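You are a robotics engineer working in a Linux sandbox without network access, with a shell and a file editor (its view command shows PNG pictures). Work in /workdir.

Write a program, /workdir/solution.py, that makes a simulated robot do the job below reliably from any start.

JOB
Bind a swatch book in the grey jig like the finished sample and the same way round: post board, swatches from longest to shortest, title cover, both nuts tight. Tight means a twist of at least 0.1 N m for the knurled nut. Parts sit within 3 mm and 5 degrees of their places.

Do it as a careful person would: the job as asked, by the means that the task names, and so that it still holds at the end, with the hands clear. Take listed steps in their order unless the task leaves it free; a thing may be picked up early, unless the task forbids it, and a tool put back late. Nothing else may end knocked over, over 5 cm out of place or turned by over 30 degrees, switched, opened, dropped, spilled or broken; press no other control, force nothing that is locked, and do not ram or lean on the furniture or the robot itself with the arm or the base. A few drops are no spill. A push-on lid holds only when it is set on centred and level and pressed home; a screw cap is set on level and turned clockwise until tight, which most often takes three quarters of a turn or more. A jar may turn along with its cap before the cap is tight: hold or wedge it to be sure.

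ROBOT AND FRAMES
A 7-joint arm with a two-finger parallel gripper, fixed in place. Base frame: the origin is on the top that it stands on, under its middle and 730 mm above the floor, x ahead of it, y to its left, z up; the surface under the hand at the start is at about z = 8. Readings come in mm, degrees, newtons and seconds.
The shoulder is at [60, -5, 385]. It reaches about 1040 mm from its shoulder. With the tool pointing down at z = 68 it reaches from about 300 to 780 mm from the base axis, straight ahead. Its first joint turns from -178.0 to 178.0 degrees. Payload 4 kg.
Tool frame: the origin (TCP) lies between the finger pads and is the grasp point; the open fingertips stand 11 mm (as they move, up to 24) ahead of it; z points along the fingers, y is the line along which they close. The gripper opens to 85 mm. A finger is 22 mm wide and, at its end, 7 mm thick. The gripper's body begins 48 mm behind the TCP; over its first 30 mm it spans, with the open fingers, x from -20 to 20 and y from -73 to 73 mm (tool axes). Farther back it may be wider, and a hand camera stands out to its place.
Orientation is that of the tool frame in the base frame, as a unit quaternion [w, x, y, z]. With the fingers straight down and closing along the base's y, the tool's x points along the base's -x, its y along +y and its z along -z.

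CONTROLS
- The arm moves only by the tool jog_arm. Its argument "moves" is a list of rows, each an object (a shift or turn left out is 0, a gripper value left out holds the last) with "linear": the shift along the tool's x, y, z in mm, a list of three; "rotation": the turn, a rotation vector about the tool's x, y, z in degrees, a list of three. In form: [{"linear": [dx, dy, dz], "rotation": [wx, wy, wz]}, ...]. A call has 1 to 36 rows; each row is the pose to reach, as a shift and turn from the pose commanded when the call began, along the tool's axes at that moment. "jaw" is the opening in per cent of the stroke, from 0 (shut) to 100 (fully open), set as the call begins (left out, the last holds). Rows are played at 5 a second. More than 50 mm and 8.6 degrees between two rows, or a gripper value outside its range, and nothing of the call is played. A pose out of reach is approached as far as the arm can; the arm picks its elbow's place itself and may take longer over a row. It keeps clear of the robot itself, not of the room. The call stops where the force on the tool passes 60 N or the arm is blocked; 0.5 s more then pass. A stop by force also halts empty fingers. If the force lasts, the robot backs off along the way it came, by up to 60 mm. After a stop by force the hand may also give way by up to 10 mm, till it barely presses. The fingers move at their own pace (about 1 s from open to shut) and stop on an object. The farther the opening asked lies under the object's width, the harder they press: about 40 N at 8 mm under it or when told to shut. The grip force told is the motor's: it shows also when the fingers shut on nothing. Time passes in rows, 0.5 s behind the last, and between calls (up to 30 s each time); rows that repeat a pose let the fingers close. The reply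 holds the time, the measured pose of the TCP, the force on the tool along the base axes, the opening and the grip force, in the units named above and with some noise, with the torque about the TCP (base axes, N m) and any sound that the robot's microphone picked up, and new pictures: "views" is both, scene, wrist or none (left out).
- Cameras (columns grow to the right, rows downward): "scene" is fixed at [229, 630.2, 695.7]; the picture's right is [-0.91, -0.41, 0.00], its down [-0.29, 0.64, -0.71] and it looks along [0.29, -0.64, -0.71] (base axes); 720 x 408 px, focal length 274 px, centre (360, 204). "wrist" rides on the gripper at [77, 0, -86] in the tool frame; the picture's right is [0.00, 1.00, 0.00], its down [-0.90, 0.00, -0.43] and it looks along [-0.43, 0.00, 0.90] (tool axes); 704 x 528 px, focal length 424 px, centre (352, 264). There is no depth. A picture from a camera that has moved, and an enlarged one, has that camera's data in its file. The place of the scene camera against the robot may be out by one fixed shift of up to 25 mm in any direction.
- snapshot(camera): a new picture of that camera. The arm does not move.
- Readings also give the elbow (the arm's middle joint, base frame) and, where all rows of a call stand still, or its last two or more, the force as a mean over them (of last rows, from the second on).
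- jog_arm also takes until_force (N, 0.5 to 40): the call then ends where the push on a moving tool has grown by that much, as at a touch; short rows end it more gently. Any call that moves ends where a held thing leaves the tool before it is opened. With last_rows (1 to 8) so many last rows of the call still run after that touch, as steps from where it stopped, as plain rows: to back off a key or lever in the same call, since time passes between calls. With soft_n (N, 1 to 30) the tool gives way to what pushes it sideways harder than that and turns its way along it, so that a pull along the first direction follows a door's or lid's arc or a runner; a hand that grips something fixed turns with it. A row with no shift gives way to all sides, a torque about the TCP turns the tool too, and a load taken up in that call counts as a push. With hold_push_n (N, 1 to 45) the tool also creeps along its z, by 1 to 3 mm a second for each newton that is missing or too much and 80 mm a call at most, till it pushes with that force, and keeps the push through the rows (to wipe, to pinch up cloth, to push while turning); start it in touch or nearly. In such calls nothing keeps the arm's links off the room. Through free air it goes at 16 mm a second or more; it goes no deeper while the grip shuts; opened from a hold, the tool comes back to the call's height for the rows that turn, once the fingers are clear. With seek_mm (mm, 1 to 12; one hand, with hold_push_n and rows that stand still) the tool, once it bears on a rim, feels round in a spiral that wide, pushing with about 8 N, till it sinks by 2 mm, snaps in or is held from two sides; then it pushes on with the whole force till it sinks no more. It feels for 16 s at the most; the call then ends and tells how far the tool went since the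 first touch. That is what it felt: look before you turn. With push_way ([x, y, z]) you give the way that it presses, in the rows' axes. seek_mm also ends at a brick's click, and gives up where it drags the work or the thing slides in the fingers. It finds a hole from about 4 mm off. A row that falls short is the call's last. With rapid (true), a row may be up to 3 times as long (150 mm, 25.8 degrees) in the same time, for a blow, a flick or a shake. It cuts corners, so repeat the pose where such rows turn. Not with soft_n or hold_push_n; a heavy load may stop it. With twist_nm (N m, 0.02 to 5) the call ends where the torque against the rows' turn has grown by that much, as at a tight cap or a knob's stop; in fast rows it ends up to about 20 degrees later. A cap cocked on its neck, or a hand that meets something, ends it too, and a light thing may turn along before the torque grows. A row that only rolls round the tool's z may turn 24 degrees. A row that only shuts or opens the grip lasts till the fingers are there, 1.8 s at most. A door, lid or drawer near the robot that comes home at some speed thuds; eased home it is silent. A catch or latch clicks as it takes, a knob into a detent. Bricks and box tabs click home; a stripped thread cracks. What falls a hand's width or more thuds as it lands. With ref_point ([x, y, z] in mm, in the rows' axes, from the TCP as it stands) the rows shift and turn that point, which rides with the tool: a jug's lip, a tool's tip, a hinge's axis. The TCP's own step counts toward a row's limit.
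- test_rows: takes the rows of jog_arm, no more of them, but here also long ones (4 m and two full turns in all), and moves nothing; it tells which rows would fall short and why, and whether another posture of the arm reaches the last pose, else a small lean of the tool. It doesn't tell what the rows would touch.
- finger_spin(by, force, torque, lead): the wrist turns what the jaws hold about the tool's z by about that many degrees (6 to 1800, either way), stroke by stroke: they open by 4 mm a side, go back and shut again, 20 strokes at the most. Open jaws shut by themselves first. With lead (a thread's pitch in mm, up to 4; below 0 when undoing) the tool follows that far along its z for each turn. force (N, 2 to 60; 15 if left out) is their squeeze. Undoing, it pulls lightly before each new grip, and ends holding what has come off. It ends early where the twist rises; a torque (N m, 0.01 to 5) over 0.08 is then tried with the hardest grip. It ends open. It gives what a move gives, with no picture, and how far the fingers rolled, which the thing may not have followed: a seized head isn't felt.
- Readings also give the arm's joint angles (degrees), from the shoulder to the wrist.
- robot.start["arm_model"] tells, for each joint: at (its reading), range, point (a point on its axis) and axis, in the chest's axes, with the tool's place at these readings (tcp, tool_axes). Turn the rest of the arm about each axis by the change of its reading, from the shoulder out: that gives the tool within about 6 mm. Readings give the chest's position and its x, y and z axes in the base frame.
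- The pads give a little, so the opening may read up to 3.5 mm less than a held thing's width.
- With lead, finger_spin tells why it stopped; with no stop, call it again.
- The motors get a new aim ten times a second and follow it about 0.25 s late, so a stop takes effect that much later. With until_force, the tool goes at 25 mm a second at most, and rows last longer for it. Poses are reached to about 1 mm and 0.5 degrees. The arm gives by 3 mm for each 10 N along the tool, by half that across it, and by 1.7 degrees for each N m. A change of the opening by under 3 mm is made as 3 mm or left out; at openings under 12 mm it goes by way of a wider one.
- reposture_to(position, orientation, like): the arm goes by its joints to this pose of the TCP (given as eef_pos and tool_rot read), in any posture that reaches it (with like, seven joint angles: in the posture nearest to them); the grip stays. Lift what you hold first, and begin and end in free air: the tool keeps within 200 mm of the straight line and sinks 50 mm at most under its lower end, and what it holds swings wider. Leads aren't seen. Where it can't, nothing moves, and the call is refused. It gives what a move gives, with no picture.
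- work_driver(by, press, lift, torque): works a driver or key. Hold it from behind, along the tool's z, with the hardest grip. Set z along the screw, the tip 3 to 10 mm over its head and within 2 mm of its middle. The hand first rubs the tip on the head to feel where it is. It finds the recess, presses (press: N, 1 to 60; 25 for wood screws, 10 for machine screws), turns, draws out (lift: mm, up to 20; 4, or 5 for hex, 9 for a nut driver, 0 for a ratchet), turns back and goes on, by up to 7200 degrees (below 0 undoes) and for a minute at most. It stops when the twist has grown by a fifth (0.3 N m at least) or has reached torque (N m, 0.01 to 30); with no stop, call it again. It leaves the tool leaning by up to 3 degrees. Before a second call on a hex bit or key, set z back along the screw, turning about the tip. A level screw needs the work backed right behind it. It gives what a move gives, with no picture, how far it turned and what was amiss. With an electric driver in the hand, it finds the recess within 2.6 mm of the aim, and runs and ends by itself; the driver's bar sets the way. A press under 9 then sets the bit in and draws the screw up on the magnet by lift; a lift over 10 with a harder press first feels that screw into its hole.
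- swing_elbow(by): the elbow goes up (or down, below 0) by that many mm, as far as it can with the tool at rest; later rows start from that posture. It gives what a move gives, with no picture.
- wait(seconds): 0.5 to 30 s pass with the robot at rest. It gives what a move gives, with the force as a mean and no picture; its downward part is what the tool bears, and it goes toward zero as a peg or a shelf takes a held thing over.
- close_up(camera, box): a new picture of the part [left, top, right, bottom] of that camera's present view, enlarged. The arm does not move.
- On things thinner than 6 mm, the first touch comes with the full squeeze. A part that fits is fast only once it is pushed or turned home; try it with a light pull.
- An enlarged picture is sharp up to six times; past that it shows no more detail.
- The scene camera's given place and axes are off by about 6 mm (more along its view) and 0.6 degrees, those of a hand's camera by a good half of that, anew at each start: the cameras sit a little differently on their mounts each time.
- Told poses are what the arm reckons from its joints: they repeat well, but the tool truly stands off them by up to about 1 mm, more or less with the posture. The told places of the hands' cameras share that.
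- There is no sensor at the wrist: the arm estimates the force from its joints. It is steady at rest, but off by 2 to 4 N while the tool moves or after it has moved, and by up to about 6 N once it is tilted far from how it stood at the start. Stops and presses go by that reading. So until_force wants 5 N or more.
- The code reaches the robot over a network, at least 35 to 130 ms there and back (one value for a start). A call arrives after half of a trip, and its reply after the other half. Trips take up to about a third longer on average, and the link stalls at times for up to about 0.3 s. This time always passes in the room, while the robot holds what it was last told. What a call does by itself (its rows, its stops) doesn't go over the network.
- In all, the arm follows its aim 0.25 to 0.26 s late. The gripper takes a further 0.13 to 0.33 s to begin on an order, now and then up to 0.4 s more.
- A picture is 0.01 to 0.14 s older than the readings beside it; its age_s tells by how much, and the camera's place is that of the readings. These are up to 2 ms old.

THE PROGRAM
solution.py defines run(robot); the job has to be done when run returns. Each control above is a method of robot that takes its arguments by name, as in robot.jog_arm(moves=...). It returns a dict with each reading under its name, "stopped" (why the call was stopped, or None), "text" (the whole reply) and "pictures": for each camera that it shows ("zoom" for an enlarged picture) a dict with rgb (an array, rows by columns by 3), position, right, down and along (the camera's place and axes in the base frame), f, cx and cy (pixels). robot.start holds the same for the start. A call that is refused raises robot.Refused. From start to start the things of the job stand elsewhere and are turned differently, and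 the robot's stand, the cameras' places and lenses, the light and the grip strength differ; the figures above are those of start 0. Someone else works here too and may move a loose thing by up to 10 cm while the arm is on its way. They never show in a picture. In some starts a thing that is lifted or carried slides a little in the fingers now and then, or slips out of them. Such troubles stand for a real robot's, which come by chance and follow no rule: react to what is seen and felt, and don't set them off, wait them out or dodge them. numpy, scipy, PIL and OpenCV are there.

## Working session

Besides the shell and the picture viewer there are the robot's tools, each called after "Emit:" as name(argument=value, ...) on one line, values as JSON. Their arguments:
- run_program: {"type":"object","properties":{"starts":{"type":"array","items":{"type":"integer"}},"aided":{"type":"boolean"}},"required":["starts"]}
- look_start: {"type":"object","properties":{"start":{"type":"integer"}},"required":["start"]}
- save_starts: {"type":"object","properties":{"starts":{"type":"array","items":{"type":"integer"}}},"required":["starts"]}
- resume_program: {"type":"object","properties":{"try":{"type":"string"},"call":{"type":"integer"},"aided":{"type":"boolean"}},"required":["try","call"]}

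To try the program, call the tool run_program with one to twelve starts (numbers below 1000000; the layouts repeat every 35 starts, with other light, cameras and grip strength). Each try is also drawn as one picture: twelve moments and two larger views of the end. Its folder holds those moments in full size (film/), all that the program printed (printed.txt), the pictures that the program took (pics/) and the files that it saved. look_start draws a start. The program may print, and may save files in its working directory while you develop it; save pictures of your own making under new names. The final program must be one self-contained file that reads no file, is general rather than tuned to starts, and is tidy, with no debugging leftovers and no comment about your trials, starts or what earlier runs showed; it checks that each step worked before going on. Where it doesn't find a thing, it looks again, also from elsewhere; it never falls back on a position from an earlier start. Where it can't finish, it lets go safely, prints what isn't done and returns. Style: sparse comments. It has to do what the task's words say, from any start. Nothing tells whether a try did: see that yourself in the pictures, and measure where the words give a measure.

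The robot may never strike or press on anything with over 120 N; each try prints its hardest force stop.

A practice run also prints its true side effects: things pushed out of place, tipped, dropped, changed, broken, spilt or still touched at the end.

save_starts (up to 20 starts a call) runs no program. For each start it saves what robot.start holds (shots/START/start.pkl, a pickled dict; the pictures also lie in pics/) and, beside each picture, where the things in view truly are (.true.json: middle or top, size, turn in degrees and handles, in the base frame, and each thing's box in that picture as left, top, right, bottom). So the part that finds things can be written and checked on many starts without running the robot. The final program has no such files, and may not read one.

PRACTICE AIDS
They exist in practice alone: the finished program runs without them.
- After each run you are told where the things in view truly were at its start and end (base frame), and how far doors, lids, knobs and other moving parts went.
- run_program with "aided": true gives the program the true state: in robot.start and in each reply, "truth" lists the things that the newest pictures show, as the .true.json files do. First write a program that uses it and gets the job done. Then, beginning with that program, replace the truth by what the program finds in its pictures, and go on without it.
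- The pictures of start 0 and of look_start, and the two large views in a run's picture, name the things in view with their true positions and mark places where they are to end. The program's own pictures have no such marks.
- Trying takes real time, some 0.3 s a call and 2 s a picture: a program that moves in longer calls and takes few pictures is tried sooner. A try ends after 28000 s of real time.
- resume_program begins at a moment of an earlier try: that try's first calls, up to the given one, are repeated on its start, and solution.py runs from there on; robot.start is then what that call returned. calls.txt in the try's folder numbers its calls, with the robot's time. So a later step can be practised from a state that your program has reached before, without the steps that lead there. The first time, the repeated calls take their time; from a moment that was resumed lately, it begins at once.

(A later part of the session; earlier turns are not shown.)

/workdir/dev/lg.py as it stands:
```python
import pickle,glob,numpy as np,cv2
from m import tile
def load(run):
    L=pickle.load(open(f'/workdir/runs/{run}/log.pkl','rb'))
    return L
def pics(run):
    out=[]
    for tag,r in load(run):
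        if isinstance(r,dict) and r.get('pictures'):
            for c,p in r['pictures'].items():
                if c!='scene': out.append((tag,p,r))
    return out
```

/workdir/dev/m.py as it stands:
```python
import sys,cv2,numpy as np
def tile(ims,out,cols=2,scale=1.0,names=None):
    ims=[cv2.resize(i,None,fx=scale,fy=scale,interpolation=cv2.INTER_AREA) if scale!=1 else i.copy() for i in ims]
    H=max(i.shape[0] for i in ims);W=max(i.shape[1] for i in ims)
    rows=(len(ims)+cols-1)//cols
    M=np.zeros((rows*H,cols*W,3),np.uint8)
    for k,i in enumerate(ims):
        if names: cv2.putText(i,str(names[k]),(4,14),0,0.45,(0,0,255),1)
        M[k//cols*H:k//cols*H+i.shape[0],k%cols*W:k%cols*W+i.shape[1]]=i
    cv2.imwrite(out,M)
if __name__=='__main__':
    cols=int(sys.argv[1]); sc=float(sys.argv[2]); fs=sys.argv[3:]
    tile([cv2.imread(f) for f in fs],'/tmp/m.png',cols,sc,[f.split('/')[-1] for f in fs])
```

View /tmp/m.png

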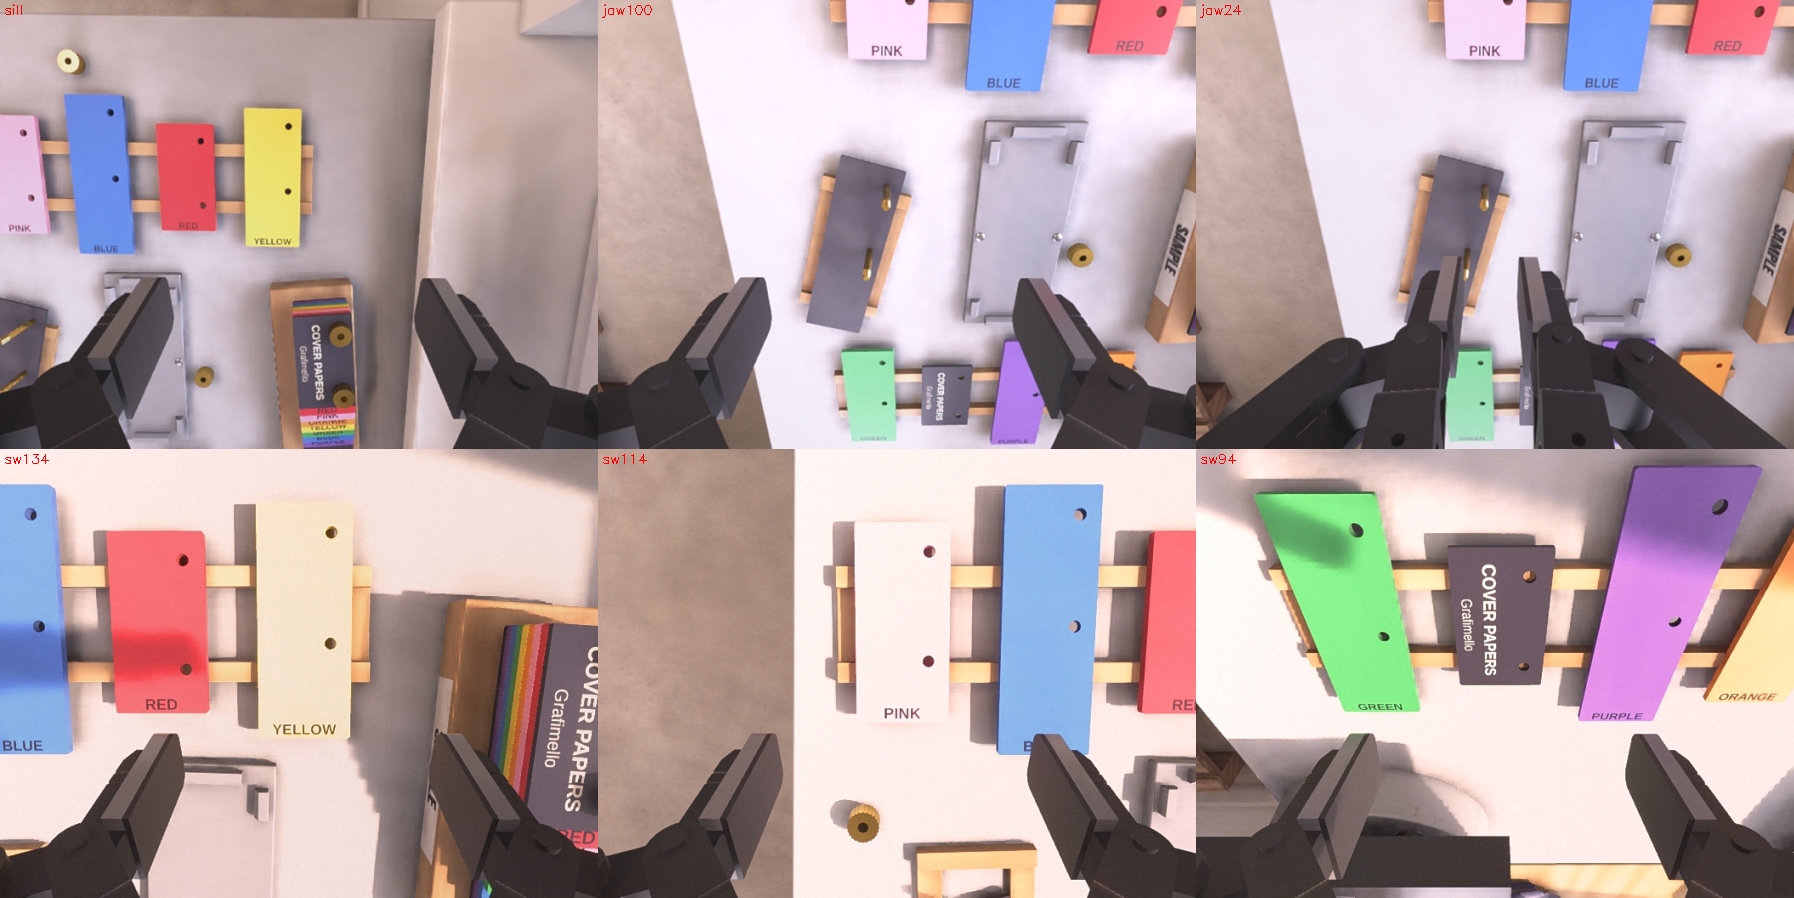

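```bash
mkdir -p /workdir/src; cd /workdir/src; cat > a_head.py <<'E'
"""Binds the swatch book: post board into the jig, swatches, title cover, two nuts.

Lengths are in mm and angles in degrees. A flat part's frame lies on its underside, midway
between its holes or posts, with x towards the bound end (the head).
"""
import cv2
import numpy as np
from numpy.linalg import inv, norm
from scipy.spatial.transform import Rotation

WIDTH = 54.0
HEAD = 47.0
PINS = np.array([[31.0, -15.0], [-31.0, -15.0]])
HOLE_R = 3.2
POST_R = 3.0
POST_TOP = 46.0
NUT_R = 9.6
NUT_H = 11.0
REST_TOP = 8.0
JIG_TOP = 8.0
SAMPLE_BASE = 25.0

# Length and thickness, in the order of binding.
PLATES = {
    "post board": (174.0, 3.0),
    "purple swatch": (164.0, 4.5),
    "blue swatch": (154.0, 4.5),
    "green swatch": (144.0, 4.5),
    "yellow swatch": (134.0, 4.5),
    "orange swatch": (124.0, 4.5),
    "pink swatch": (114.0, 4.5),
    "red swatch": (104.0, 4.5),
    "title cover": (94.0, 3.0),
}
BOARD, *SWATCHES, COVER = PLATES
LEVEL = dict(zip(PLATES, np.cumsum([0.0] + [t for _, t in PLATES.values()])))
BOOK_TOP = LEVEL[COVER] + PLATES[COVER][1]
# Hue, its spread, and the least saturation that is left in full sun.
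COLOURS = {
    "purple swatch": (-88, 25, 0.2),
    "blue swatch": (-143, 22, 0.25),
    "green swatch": (134, 28, 0.2),
    "yellow swatch": (65, 22, 0.0),
    "orange swatch": (45, 22, 0.12),
    "pink swatch": (-35, 30, 0.0),
    "red swatch": (-3, 15, 0.35),
}
UP = np.array([0.0, 0.0, 1.0])


class Trouble(Exception):
    """A step did not work."""


# ---------------------------------------------------------------- geometry

def turn(axis, degrees):
    return Rotation.from_euler(axis, degrees, degrees=True).as_matrix()


def frame(position=(0, 0, 0), rotation=None):
    T = np.eye(4)
    T[:3, 3] = position
    if rotation is not None:
        T[:3, :3] = rotation
    return T


def flat(x, y, z, yaw):
    return frame((x, y, z), turn("z", yaw))


def apply(T, points):
    return np.asarray(points, float) @ T[:3, :3].T + T[:3, 3]


def nudged(T, step):
    """T shifted and turned (radians) along its own axes."""
    return T @ frame(step[:3], Rotation.from_rotvec(step[3:]).as_matrix())


def offset(A, B):
    """The step that takes A to B."""
    D = inv(A) @ B
    return np.r_[D[:3, 3], Rotation.from_matrix(D[:3, :3]).as_rotvec()]


def apart(A, B):
    step = offset(A, B)
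    return norm(step[:3]), np.degrees(norm(step[3:]))


def yaw_of(T):
    return np.degrees(np.arctan2(T[1, 0], T[0, 0]))


def tilt_of(T):
    return np.degrees(np.arccos(min(1.0, abs(T[2, 2]))))


def wrap(degrees):
    return (degrees + 180.0) % 360.0 - 180.0


def unit(v):
    v = np.asarray(v, float)
    return v / (norm(v, axis=-1, keepdims=True) + 1e-12)


def grid(*axes):
    return np.stack(np.meshgrid(*axes, indexing="ij"), -1).reshape(-1, len(axes)).astype(float)


def ring(radius, count):
    a = np.arange(count) * 2 * np.pi / count
    return radius * np.c_[np.cos(a), np.sin(a), np.zeros(count)]


def tip_ahead(opening):
    """How far the fingertips stand ahead of the TCP."""
    return np.sqrt(57.0 ** 2 - (opening / 2 - 6) ** 2) - 33.0


def finger_boxes(opening):
    """Boxes in the tool frame that enclose the finger on the +y side."""
    y, z = opening / 2, tip_ahead(opening)
    return [((-11, y, z - 38), (11, y + 7.5, z)),
            ((-11, y + 5, z - 38), (11, y + 16, z - 12)),
            ((-18, y + 2, z - 62), (18, y + 25, z - 38)),
            ((-19, y - 3, z - 85), (19, y + 30, z - 55)),
            ((-14, y + 20, z - 95), (14, y + 45, z - 48)),
            ((-14, y + 20, z - 100), (14, 85, z - 62))]


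def hidden(eye, points, solids):
    """Which points lie behind one of the boxes, each given as (frame, low, high)."""
    out = np.zeros(len(points), bool)
    for T, low, high in solids:
        back = inv(T)
        start = apply(back, points)
        way = apply(back, eye) - start
        way[abs(way) < 1e-9] = 1e-9
        a, b = (np.asarray(low) - start) / way, (np.asarray(high) - start) / way
        enter, leave = np.minimum(a, b).max(1), np.maximum(a, b).min(1)
        out |= (leave > enter) & (leave > 0) & (enter < 1)
    return out


E
cat > b_shapes.py <<'E'
# ---------------------------------------------------------------- shapes

class Shape:
    """A rigid thing's edges: sample points, each with its tangent and its two faces.

    A face is given as its normal times its extent away from the edge.
    """

    def __init__(self):
        self.rows = np.zeros((0, 12))
        self.tags = np.zeros(0, "U8")
        self.rods = []
        self.boxes = []

    def add(self, tag, *columns):
        rows = np.hstack(np.broadcast_arrays(*[np.asarray(c, float) for c in columns]))
        self.rows = np.vstack([self.rows, rows])
        self.tags = np.r_[self.tags, [tag] * len(rows)]

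    def line(self, tag, a, b, face, other, step=3.0, inset=2.5):
        a, b = np.array(a, float), np.array(b, float)
        length = norm(b - a)
        t = np.linspace(inset, length - inset, max(2, int(length / step))) / length
        self.add(tag, a + t[:, None] * (b - a), unit(b - a), face, other)

    def circle(self, tag, centre, radius, count, face, other):
        """Faces are given as (outward, upward) parts."""
        out = ring(1.0, count)
        self.add(tag, np.asarray(centre) + radius * out, np.cross(UP, out),
                 face[0] * out + face[1] * UP, other[0] * out + other[1] * UP)

    def slab(self, x0, x1, half, z0, z1, tag=None):
        sides = [("head", (x1, -half), (x1, half), (1, 0, 0), 2.0),
                 ("tail", (x0, -half), (x0, half), (-1, 0, 0), 2.0),
                 ("left", (x0, half), (x1, half), (0, 1, 0), 3.0),
                 ("right", (x0, -half), (x1, -half), (0, -1, 0), 3.0)]
        for name, a, b, out, step in sides:
            for z, face in ((z1, 40 * UP), (z0, -40 * UP)):
                self.line(tag or name, (*a, z), (*b, z), face, (z1 - z0) * np.array(out), step)
        self.boxes.append(((x0 + 0.3, 0.3 - half, z0 + 0.3), (x1 - 0.3, half - 0.3, z1 - 0.3)))

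    def posts(self, foot):
        for x, y in PINS:
            self.rods.append(((x, y), POST_R, foot + 2, POST_TOP - 2.5))
            self.circle("post", (x, y, POST_TOP - 1.8), POST_R, 24, (0.43, 0.25), (0.5, 0))
            self.circle("post", (x, y, POST_TOP), 2.0, 16, (0, 4), (0.43, 0.25))

    def solids(self, T):
        return [(T, low, high) for low, high in self.boxes]

    def rod_solids(self, T, margin=1.0):
        return [(T, (x - r - margin, y - r - margin, z0 - 2), (x + r + margin, y + r + margin, z1 + 3))
                for (x, y), r, z0, z1 in self.rods]

    def seen_from(self, eye, focal):
        """Points, tangents, weights and tags of the edges that show from eye."""
        points, tangents = self.rows[:, :3], self.rows[:, 3:6]
        ray = eye - points
        scale = focal / (ray ** 2).sum(1)
        widths = np.c_[(ray * self.rows[:, 6:9]).sum(1), (ray * self.rows[:, 9:]).sum(1)] * scale[:, None]
        narrow, wide = widths.min(1), widths.max(1)
        # An edge is blurred by the next one where the face between them is a few pixels wide.
        weight = np.where(narrow <= 0, np.where(wide > 2.5, 1.0, 0.4) * (wide > 0), 0.5 * (narrow > 3.0))
        tags = self.tags
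        behind = hidden(eye, points, self.rod_solids(np.eye(4)))
        weight[behind & (tags != "post") & (tags != "rim") & (tags != "hole")] = 0
        for centre, radius, z0, z1 in self.rods:
            way = eye[:2] - centre
            if norm(way) < 2 * radius:
                continue
            count = int(min(14, (z1 - z0) * norm(way) * focal / norm(eye - (*centre, z1)) ** 2 / 2))
            for side in (1, -1):
                angle = np.arctan2(way[1], way[0]) + side * np.arccos(radius / norm(way))
                foot = np.asarray(centre) + radius * np.array([np.cos(angle), np.sin(angle)])
                points = np.vstack([points, np.c_[np.tile(foot, (count, 1)), np.linspace(z0, z1, count)]])
                tangents = np.vstack([tangents, np.tile(UP, (count, 1))])
                weight = np.r_[weight, np.ones(count)]
                tags = np.r_[tags, np.full(count, "post")]
        keep = weight > 0
        keep[keep] = ~hidden(eye, points[keep], self.solids(np.eye(4)))
        return points[keep], tangents[keep], weight[keep], tags[keep]


def plate_shape(name):
    length, thickness = PLATES[name]
    shape = Shape()
    shape.slab(HEAD - length, HEAD, WIDTH / 2, 0, thickness)
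    if name == BOARD:
        shape.posts(thickness)
    else:
        for x, y in PINS:
            shape.circle("hole", (x, y, thickness), HOLE_R, 16, (0, 10), (0, -1))
    return shape


def book_shape(top):
    """The book as far as it is stacked, up to and including the plate named."""
    shape = Shape()
    for name, (length, thickness) in PLATES.items():
        shape.slab(HEAD - length, HEAD, WIDTH / 2, LEVEL[name], LEVEL[name] + thickness,
                   None if name == top else "below")
        if name == top:
            shape.posts(LEVEL[name] + thickness)
            return shape


def nut_shape():
    shape = Shape()
    shape.circle("rim", (0, 0, NUT_H), NUT_R, 48, (0, 6), (NUT_H, 0))
    shape.circle("rim", (0, 0, 0), NUT_R, 48, (0, -6), (NUT_H, 0))
    shape.circle("hole", (0, 0, NUT_H), HOLE_R, 32, (0, 6), (0, -1))
    shape.rods.append(((0, 0), NUT_R + 0.2, 1.0, NUT_H - 1))
    return shape


def jig_shape():
    """The jig's frame lies on the table under its middle."""
    shape = Shape()
    shape.slab(-98, 98, 39.3, 0, JIG_TOP, "plate")
    stops = [(flat(0, 0, 0, yaw), 87.2, 20.0) for yaw in (0, 180)]
    stops += [(flat(x, 0, 0, yaw), 27.3, 9.0) for x in (-75.8, 75.8) for yaw in (90, -90)]
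    for T, inner, half in stops:
        section = np.array([(inner, JIG_TOP), (inner, 10.6), (inner + 3.2, 14.8),
                            (inner + 8.4, 14.8), (inner + 8.4, JIG_TOP)])
        sides = np.diff(section, axis=0)
        faces = np.c_[-sides[:, 1], np.zeros(4), sides[:, 0]]
        stop = Shape()
        for k in (1, 2, 3):
            x, z = section[k]
            stop.line("stop", (x, -half, z), (x, half, z), faces[k - 1], faces[k], 2.0, 1.0)
        for y in (-half, half):
            for k in (1, 2):
                a, b = section[k], section[k + 1]
                stop.line("stop", (a[0], y, a[1]), (b[0], y, b[1]), 18 * unit(faces[k]),
                          (0, 6 * np.sign(y), 0), 1.5, 1.0)
        shape.add("stop", apply(T, stop.rows[:, :3]),
                  *[stop.rows[:, k:k + 3] @ T[:3, :3].T for k in (3, 6, 9)])
        corners = apply(T, [(inner + 3.5, 0.3 - half, JIG_TOP), (inner + 8.1, half - 0.3, 14.5)])
        shape.boxes.append((corners.min(0), corners.max(0)))
    return shape


SHAPES = {name: plate_shape(name) for name in PLATES}
BOOKS = {name: book_shape(name) for name in PLATES}
NUT = nut_shape()
JIG = jig_shape()
BOARD_IN_JIG = frame((PLATES[BOARD][0] / 2 - HEAD, 0, JIG_TOP))


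def sample_solids(T):
    """The sample's frame is that of its post board."""
    return [(T, (-143, -45, -SAMPLE_BASE), (63, 45, 1)),
            (T, (-130, -30, 0), (50, 30, 22)),
            (T, (-92, -30, 0), (50, 30, BOOK_TOP + 1)),
            (T, (-44, -28, 0), (44, -2, BOOK_TOP + NUT_H + 2))]


E
cat > c_view.py <<'E'
# ---------------------------------------------------------------- pictures and edge fitting

def camera_frame(picture):
    u, _, vt = np.linalg.svd(np.column_stack([picture[k] for k in ("right", "down", "along")]))
    return frame(picture["position"], u @ vt)


class Camera:
    """Where the hand's camera sits: as told in the tool frame, and the correction to that."""

    def __init__(self, told):
        self.told = told
        self.correction = np.eye(4)
        self.calibrated = False


class View:
    def __init__(self, picture, opening, camera):
        self.camera = camera
        self.opening = opening
        self.told = camera_frame(picture)
        self.tool = self.told @ inv(camera.told)
        self.focal = float(picture["f"])
        self.centre = np.array([picture["cx"], picture["cy"]]) - 0.5
        self.rgb = np.asarray(picture["rgb"], np.float32)[..., :3]
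        r, g, b = np.moveaxis(self.rgb, 2, 0)
        self.signal = np.dstack([(r + g + b) / 3, r - g, (r + g) / 2 - b])
        smooth = cv2.blur(self.signal, (1, 3))
        self.noise = max(0.8, float(np.median(norm(np.diff(smooth[::3], axis=1), axis=2))))
        self.mask_fingers()

    @property
    def pose(self):
        return self.told @ self.camera.correction

    @property
    def eye(self):
        return self.pose[:3, 3]

    def project(self, points):
        local = apply(inv(self.pose), points)
        depth = np.maximum(local[..., 2:], 1e-3)
        return local[..., :2] / depth * self.focal + self.centre

    def mask_fingers(self):
        blocked = np.zeros(self.rgb.shape[:2], np.uint8)
        margin = 1.0 if self.camera.calibrated else 5.0
        for low, high in finger_boxes(self.opening):
            corners = grid(*zip(np.array(low) - margin, np.array(high) + margin))
            for side in (1, -1):
                pixels = self.project(apply(self.tool, corners * (1, side, 1)))
                hull = cv2.convexHull(np.clip(pixels, -3e4, 3e4).astype(np.int32))
                cv2.fillConvexPoly(blocked, hull, 1)
        blocked[:2] = blocked[-2:] = blocked[:, :2] = blocked[:, -2:] = 1
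        self.room = cv2.distanceTransform(1 - blocked, cv2.DIST_L2, 3)

    def sample(self, image, pixels, smooth=cv2.INTER_LINEAR):
        pixels = np.clip(pixels, -100, 5000).astype(np.float32)
        shape = pixels.shape[:-1]
        if pixels.size == 0:
            return np.zeros(shape + image.shape[2:], np.float32)
        if pixels.ndim != 3:
            pixels = pixels.reshape(1, -1, 2)
        return cv2.remap(image, pixels, None, smooth).reshape(shape + image.shape[2:])

    def shows(self, points, solids=(), margin=1.0):
        return (self.sample(self.room, self.project(points)) > margin) & ~hidden(self.eye, points, solids)

    def colours(self):
        """Hue, saturation and brightness, measured against the table's grey."""
        pixels = self.rgb[::4, ::4][self.room[::4, ::4] > 0]
        high, mean = pixels.max(1), pixels.mean(1) + 1
        grey = (high - pixels.min(1) < 0.25 * mean) & (high < 250)
        white, level = np.ones(3), 200.0
        if grey.sum() > 50:
            grey &= mean >= np.median(mean[grey])
            white, level = np.median(pixels[grey] / mean[grey, None], 0), np.median(mean[grey])
        c = cv2.GaussianBlur(self.rgb, (0, 0), 0.7) / white.astype(np.float32)
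        high = c.max(2) + 1e-3
        hue = np.degrees(np.arctan2(0.866 * (c[..., 1] - c[..., 2]), c[..., 0] - c[..., 1:].mean(2)))
        return hue, (high - c.min(2)) / high, high / np.float32(level)


def ramp(x, low, high):
    return np.clip((x - low) / (high - low), 0, 1).astype(np.float32)


def likeness(colours, name):
    """How well each pixel's colour suits the thing named, from 0 to 1."""
    hue, saturation, value = colours
    if name in (BOARD, COVER):
        return ramp(value, 0.95, 0.7) * ramp(saturation, 0.45, 0.3)
    if name == "jig":
        return ramp(saturation, 0.2, 0.1) * ramp(value, 0.35, 0.5)
    if name in ("brass", "wood"):
        least = 0.3 if name == "brass" else 0.15
        return ramp(abs(wrap(hue - 42)), 30, 18) * ramp(saturation, least, least + 0.12)
    centre, spread, least = COLOURS[name]
    match = ramp(abs(wrap(hue - centre)), spread + 12, spread - 5)
    if least:
        return match * ramp(saturation, 0.6 * least, 1.2 * least)
    if name == "pink swatch":
        match *= ramp(saturation, 0.5, 0.35)
    pale = ramp(saturation, 0.12, 0.06)
    return np.maximum(match * (1 - pale), 0.8 * pale * ramp(value, 0.8, 0.95))


class Edges:
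    """The picture's edges near where a shape at T would have its own."""

    def __init__(self, view, shape, T, reach, solids=()):
        local, tangents, weight, tags = shape.seen_from(apply(inv(T), view.eye), view.focal)
        points = apply(T, local)
        keep = view.shows(points, solids, 2.5)
        local, points, self.weight, self.tags = local[keep], points[keep], weight[keep], tags[keep]
        self.view, self.local = view, local
        self.pixels = view.project(points)
        along = unit(view.project(points + 0.1 * tangents[keep] @ T[:3, :3].T) - self.pixels)
        self.normals = along[:, ::-1] * (-1, 1)
        steps = np.arange(-reach - 1.5, reach + 1.51, 0.5)
        line = self.pixels[:, None] + steps[:, None] * self.normals[:, None]
        profile = sum(view.sample(view.signal, line + k * along[:, None], cv2.INTER_CUBIC)
                      for k in (-1, 0, 1)) / 3
        slope = norm(profile[:, 2:] - profile[:, :-2], axis=2)
        a, b, c = slope[:, :-2], slope[:, 1:-1], slope[:, 2:]
        peak = (b >= a) & (b > c) & (view.sample(view.room, line[:, 2:-2]) > 1.5)
        shift = steps[2:-2] + 0.25 * np.clip((a - c) / np.minimum(a - 2 * b + c, -1e-6), -1, 1)
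        strength = peak * b ** 2 / (b ** 2 + (3.5 * view.noise) ** 2)
        strength *= (b / (b.max(1, initial=0, keepdims=True) + 1e-6)) ** 0.5
        best = np.argsort(-strength, axis=1)[:, :4]
        self.shift = np.take_along_axis(shift, best, 1)
        self.strength = np.take_along_axis(strength, best, 1)

    def misses(self, T):
        moved = self.view.project(apply(T, self.local)) - self.pixels
        return self.shift - (moved * self.normals).sum(1)[:, None]

    def equations(self, T, spread):
        """Weights, wanted pixel shifts, and their slopes for steps of the thing and of the camera."""
        misses = self.misses(T)
        pull = self.strength * np.exp(-0.5 * (misses / spread) ** 2)
        total = pull.sum(1)
        wanted = (pull * misses).sum(1) / (total + 1e-9)
        relative = inv(self.view.pose) @ T
        seen = apply(relative, self.local)
        depth = seen[:, 2:]
        slope = np.c_[self.normals, -(self.normals * seen[:, :2]).sum(1, keepdims=True) / depth]
        slope *= self.view.focal / depth
        own = slope @ relative[:3, :3]
        weight = self.weight * total / (total + 0.15) / (0.5 + spread ** 2)
        return (weight, wanted, np.c_[own, np.cross(self.local, own)],
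                -np.c_[slope, np.cross(seen, slope)])

    def support(self, T, within):
        return (self.strength * (abs(self.misses(T)) < within)).max(1, initial=0)


def firmness(shift, angle):
    """Prior weights from the standard deviations of shifts (mm) and turns (degrees)."""
    return 1 / np.r_[np.broadcast_to(shift, 3), np.radians(np.broadcast_to(angle, 3))] ** 2


def spreads(first):
    return np.geomspace(first, 0.6, max(2, int(np.ceil(np.log(first / 0.6) / np.log(1.6))) + 1))


class Fit:
    """The pose at which a shape's edges best agree with the views, starting from guess."""

    def __init__(self, shape, guess, views, prior, error=3.0, solids=(), anchor=None):
        anchor = guess if anchor is None else anchor
        T = guess
        scales = [v.focal / max(norm(v.eye - T[:3, 3]), 50) for v in views]
        for spread in spreads(max(0.8, error * max(scales))):
            own = [max(0.6, spread * s / max(scales)) for s in scales]
            edges = [Edges(v, shape, T, 2 * s + 0.5, solids) for v, s in zip(views, own)]
            for _ in range(4):
                matrix, vector = np.diag(prior), prior * offset(T, anchor)
                for e, s in zip(edges, own):
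                    weight, wanted, slopes, _ = e.equations(T, s)
                    matrix += slopes.T @ (slopes * weight[:, None])
                    vector += slopes.T @ (weight * wanted)
                T = nudged(T, np.linalg.solve(matrix, vector))
        self.pose = T
        self.hits = np.concatenate([e.support(T, max(0.9, 0.3 * s)) for e, s in zip(edges, scales)])
        self.tags = np.concatenate([e.tags for e in edges])
        self.weight = np.concatenate([e.weight for e in edges])

    def count(self, *tags):
        return int(np.isin(self.tags, tags).sum()) if tags else len(self.tags)

    def score(self, *tags):
        """The share of the edges named (or of all) that the pictures bear out."""
        weight = self.weight * (np.isin(self.tags, tags) if tags else 1)
        return float((weight * self.hits).sum() / (weight.sum() + 2))


def calibrate(camera, views, poses, solids, error):
    """Adjusts the camera's correction together with the poses of plates that lie on their rests."""
    names = list(poses)
    poses = dict(poses)
    told = [v.told for v in views]
    anchors = {n: flat(*T[:2, 3], REST_TOP, yaw_of(T)) for n, T in poses.items()}
    prior = np.concatenate([firmness((4, 4, 5), 0.5)] + [firmness((30, 30, 0.25), (0.3, 0.15, 20))] * len(names)
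                           + [firmness(0.15, 0.03)] * len(views))
    size = len(prior)
    for spread in [*spreads(error), 0.6]:
        edges = [(i, j, Edges(v, SHAPES[n], poses[n], 2 * spread + 0.5, solids))
                 for i, n in enumerate(names) for j, v in enumerate(views)]
        for _ in range(4):
            back = [offset(camera.correction, np.eye(4))] + [offset(poses[n], anchors[n]) for n in names]
            back += [offset(v.told, T) for v, T in zip(views, told)]
            matrix, vector = np.diag(prior), prior * np.concatenate(back)
            for i, j, e in edges:
                weight, wanted, own, eye = e.equations(poses[names[i]], spread)
                slopes = np.c_[eye, own, eye]
                index = np.r_[0:6, 6 + 6 * i:12 + 6 * i, size - 6 * (len(views) - j):size - 6 * (len(views) - j - 1)]
                matrix[np.ix_(index, index)] += slopes.T @ (slopes * weight[:, None])
                vector[index] += slopes.T @ (weight * wanted)
            steps = np.linalg.solve(matrix, vector).reshape(-1, 6)
            camera.correction = nudged(camera.correction, steps[0])
            for n, step in zip(names, steps[1:]):
                poses[n] = nudged(poses[n], step)
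            for v, step in zip(views, steps[1 + len(names):]):
                v.told = nudged(v.told, step)
    scores = [np.concatenate([e.support(poses[names[i]], 0.9) for i, k, e in edges if k == j] + [np.zeros(1)]).mean()
              for j in range(len(views))]
    for v, T in zip(views, told):
        v.told = T
    return poses, scores


E
cd ../dev; cat > lib.py <<'E'
import glob,sys,pickle,json,time,os
for f in sorted(glob.glob('/workdir/src/*.py')): exec(compile(open(f).read(),f,'exec'))
from lg import *
np.set_printoptions(suppress=True,linewidth=170,precision=2)
TOLD=frame((76.9,0,-85.9),np.array([[0,1,0],[-.9025,0,-.4307],[-.4307,0,.9025]]).T)
LN={int(v[0]):k for k,v in PLATES.items()}
def truth_poses(T):
    out={};nuts=[]
    for t in T:
        if 'size' not in t: continue
        L=int(t['size'][0]); c=t['centre']
        if t['name'] in('paper swatch','title cover','post board'): out[LN[L]]=flat(c[0],c[1],8,t['yaw']+180)@frame((L/2-47,0,0))
        if t['name']=='knurled nut': nuts.append(np.array(c[:2]))
        if t['name']=='finished sample': out['sample']=flat(c[0],c[1],25,t['yaw']+180)@frame((40,0,0))
    return out,nuts
def draw(v,items,scale=1):
    im=cv2.resize(v.rgb[:,:,::-1].astype(np.uint8),None,fx=scale,fy=scale,interpolation=cv2.INTER_CUBIC)
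    for sh,T in items:
        p,_,w,_=sh.seen_from(apply(inv(T),v.eye),v.focal); P=apply(T,p); ok=v.shows(P)
        for u in (v.project(P)[ok]+.5)*scale-.5: cv2.circle(im,(int(round(u[0]*16)),int(round(u[1]*16))),10,(0,255,0),-1,cv2.LINE_AA,4)
    cs,_=cv2.findContours((v.room>0).astype(np.uint8),cv2.RETR_LIST,cv2.CHAIN_APPROX_SIMPLE)
    cv2.drawContours(im,[c*scale for c in cs],-1,(0,255,255),1)
    return im
def show(T): return np.r_[T[:3,3],Rotation.from_matrix(T[:3,:3]).as_euler('xyz',degrees=True)]
E
cat > t_cal.py <<'E'
from lib import *
ims=[]
for run in ['007_start0','007_start3','007_start14','007_start25','007_start8','007_start16','008_start4']:
    L=load(run); T=[r for t,r in L if t=='truth']; T=T[0] if T else json.load(open('../shots/4/pics/000_scene.true.json'))['things']
    P,nuts=truth_poses(T)
    cam=Camera(TOLD); ps=pics(run)
    vs=[View(p,85.2,cam) for t,p,r in ps[:6]]
    t0=time.time()
    sol=sample_solids(P['sample']) if 'sample' in P else []
    po,sc=calibrate(cam,vs,{n:P[n] for n in SWATCHES},sol,8)
    print(run,show(cam.correction),np.array(sc),round(time.time()-t0,1),[round(v.noise,1) for v in vs])
    print('   ',np.array([show(inv(P[n])@po[n]) for n in po]).mean(0),np.array([show(inv(P[n])@po[n]) for n in po]).std(0))
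    pickle.dump((cam.correction,po),open(f'cal_{run}.pkl','wb'))
    cam.calibrated=True
    v=View(ps[2][1],85.2,cam)
    ims.append(draw(v,[(SHAPES[n],po[n]) for n in po],2)[600:,200:1200])
for t,p,r in ps[-3::2]: ims.append(draw(View(p,r['width'],cam),[],2)[600:,200:1200])
tile(ims,'/tmp/m.png',3,.65)
E
python3 t_cal.py
```

```text
007_start0 [ 0.58  0.54  3.8  -0.28  0.1   0.04] [0.93 0.95 0.91 0.86 0.94 0.79] 0.5 [2.0, 2.0, 2.0, 2.0, 2.0, 2.0]
    [-0.67  0.46  0.01  0.11 -0.02  0.03] [0.36 0.27 0.08 0.11 0.04 0.11]
007_start3 [ 1.01  1.58  0.55 -0.3   0.05 -0.15] [0.94 0.95 0.85 0.82 0.95 0.9 ] 0.5 [2.2, 2.1, 2.2, 2.1, 2.1, 2.1]
    [ 0.28 -0.38  0.01  0.06  0.01 -0.31] [0.38 0.25 0.05 0.08 0.03 0.18]
007_start14 [-2.45 -1.45 -1.78 -0.52 -0.15 -0.04] [0.91 0.94 0.92 0.82 0.97 0.88] 0.4 [1.6, 1.6, 1.5, 1.6, 1.7, 1.5]
    [ 0.34 -0.25  0.    0.07 -0.02  0.11] [0.31 0.27 0.13 0.07 0.06 0.22]
007_start25 [-1.95 -0.56  5.92  0.34 -0.   -0.16] [0.95 0.93 0.94 0.87 0.98 0.91] 0.5 [1.5, 1.3, 1.4, 1.4, 1.4, 1.4]
    [ 0.66 -0.86  0.02  0.03 -0.05  0.21] [0.33 0.23 0.12 0.03 0.03 0.07]
007_start8 [ 3.61 -2.4   0.23 -0.37 -0.02  0.08] [0.88 0.98 0.96 0.93 0.92 0.96] 0.5 [1.6, 1.5, 1.6, 1.5, 1.6, 1.6]
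    [ 0.67 -0.12  0.01  0.07 -0.01  0.25] [0.28 0.21 0.13 0.07 0.07 0.3 ]
007_start16 [ 2.45 -3.53 -1.99  0.08 -0.41  0.2 ] [0.98 0.96 0.95 0.94 0.95 0.91] 0.5 [1.3, 1.2, 1.2, 1.2, 1.2, 1.2]
    [ 0.4  -0.08 -0.    0.05  0.02  0.07] [0.3  0.18 0.05 0.04 0.05 0.12]
008_start4 [ 0.49  1.07 -4.22 -0.29  0.45 -0.18] [0.98 0.96 0.92 0.89 0.97 0.97] 0.5 [1.2, 1.2, 1.2, 1.1, 1.2, 1.1]
    [ 0.1  -0.85 -0.01  0.12 -0.01 -0.47] [0.47 0.51 0.12 0.11 0.09 0.12]
```

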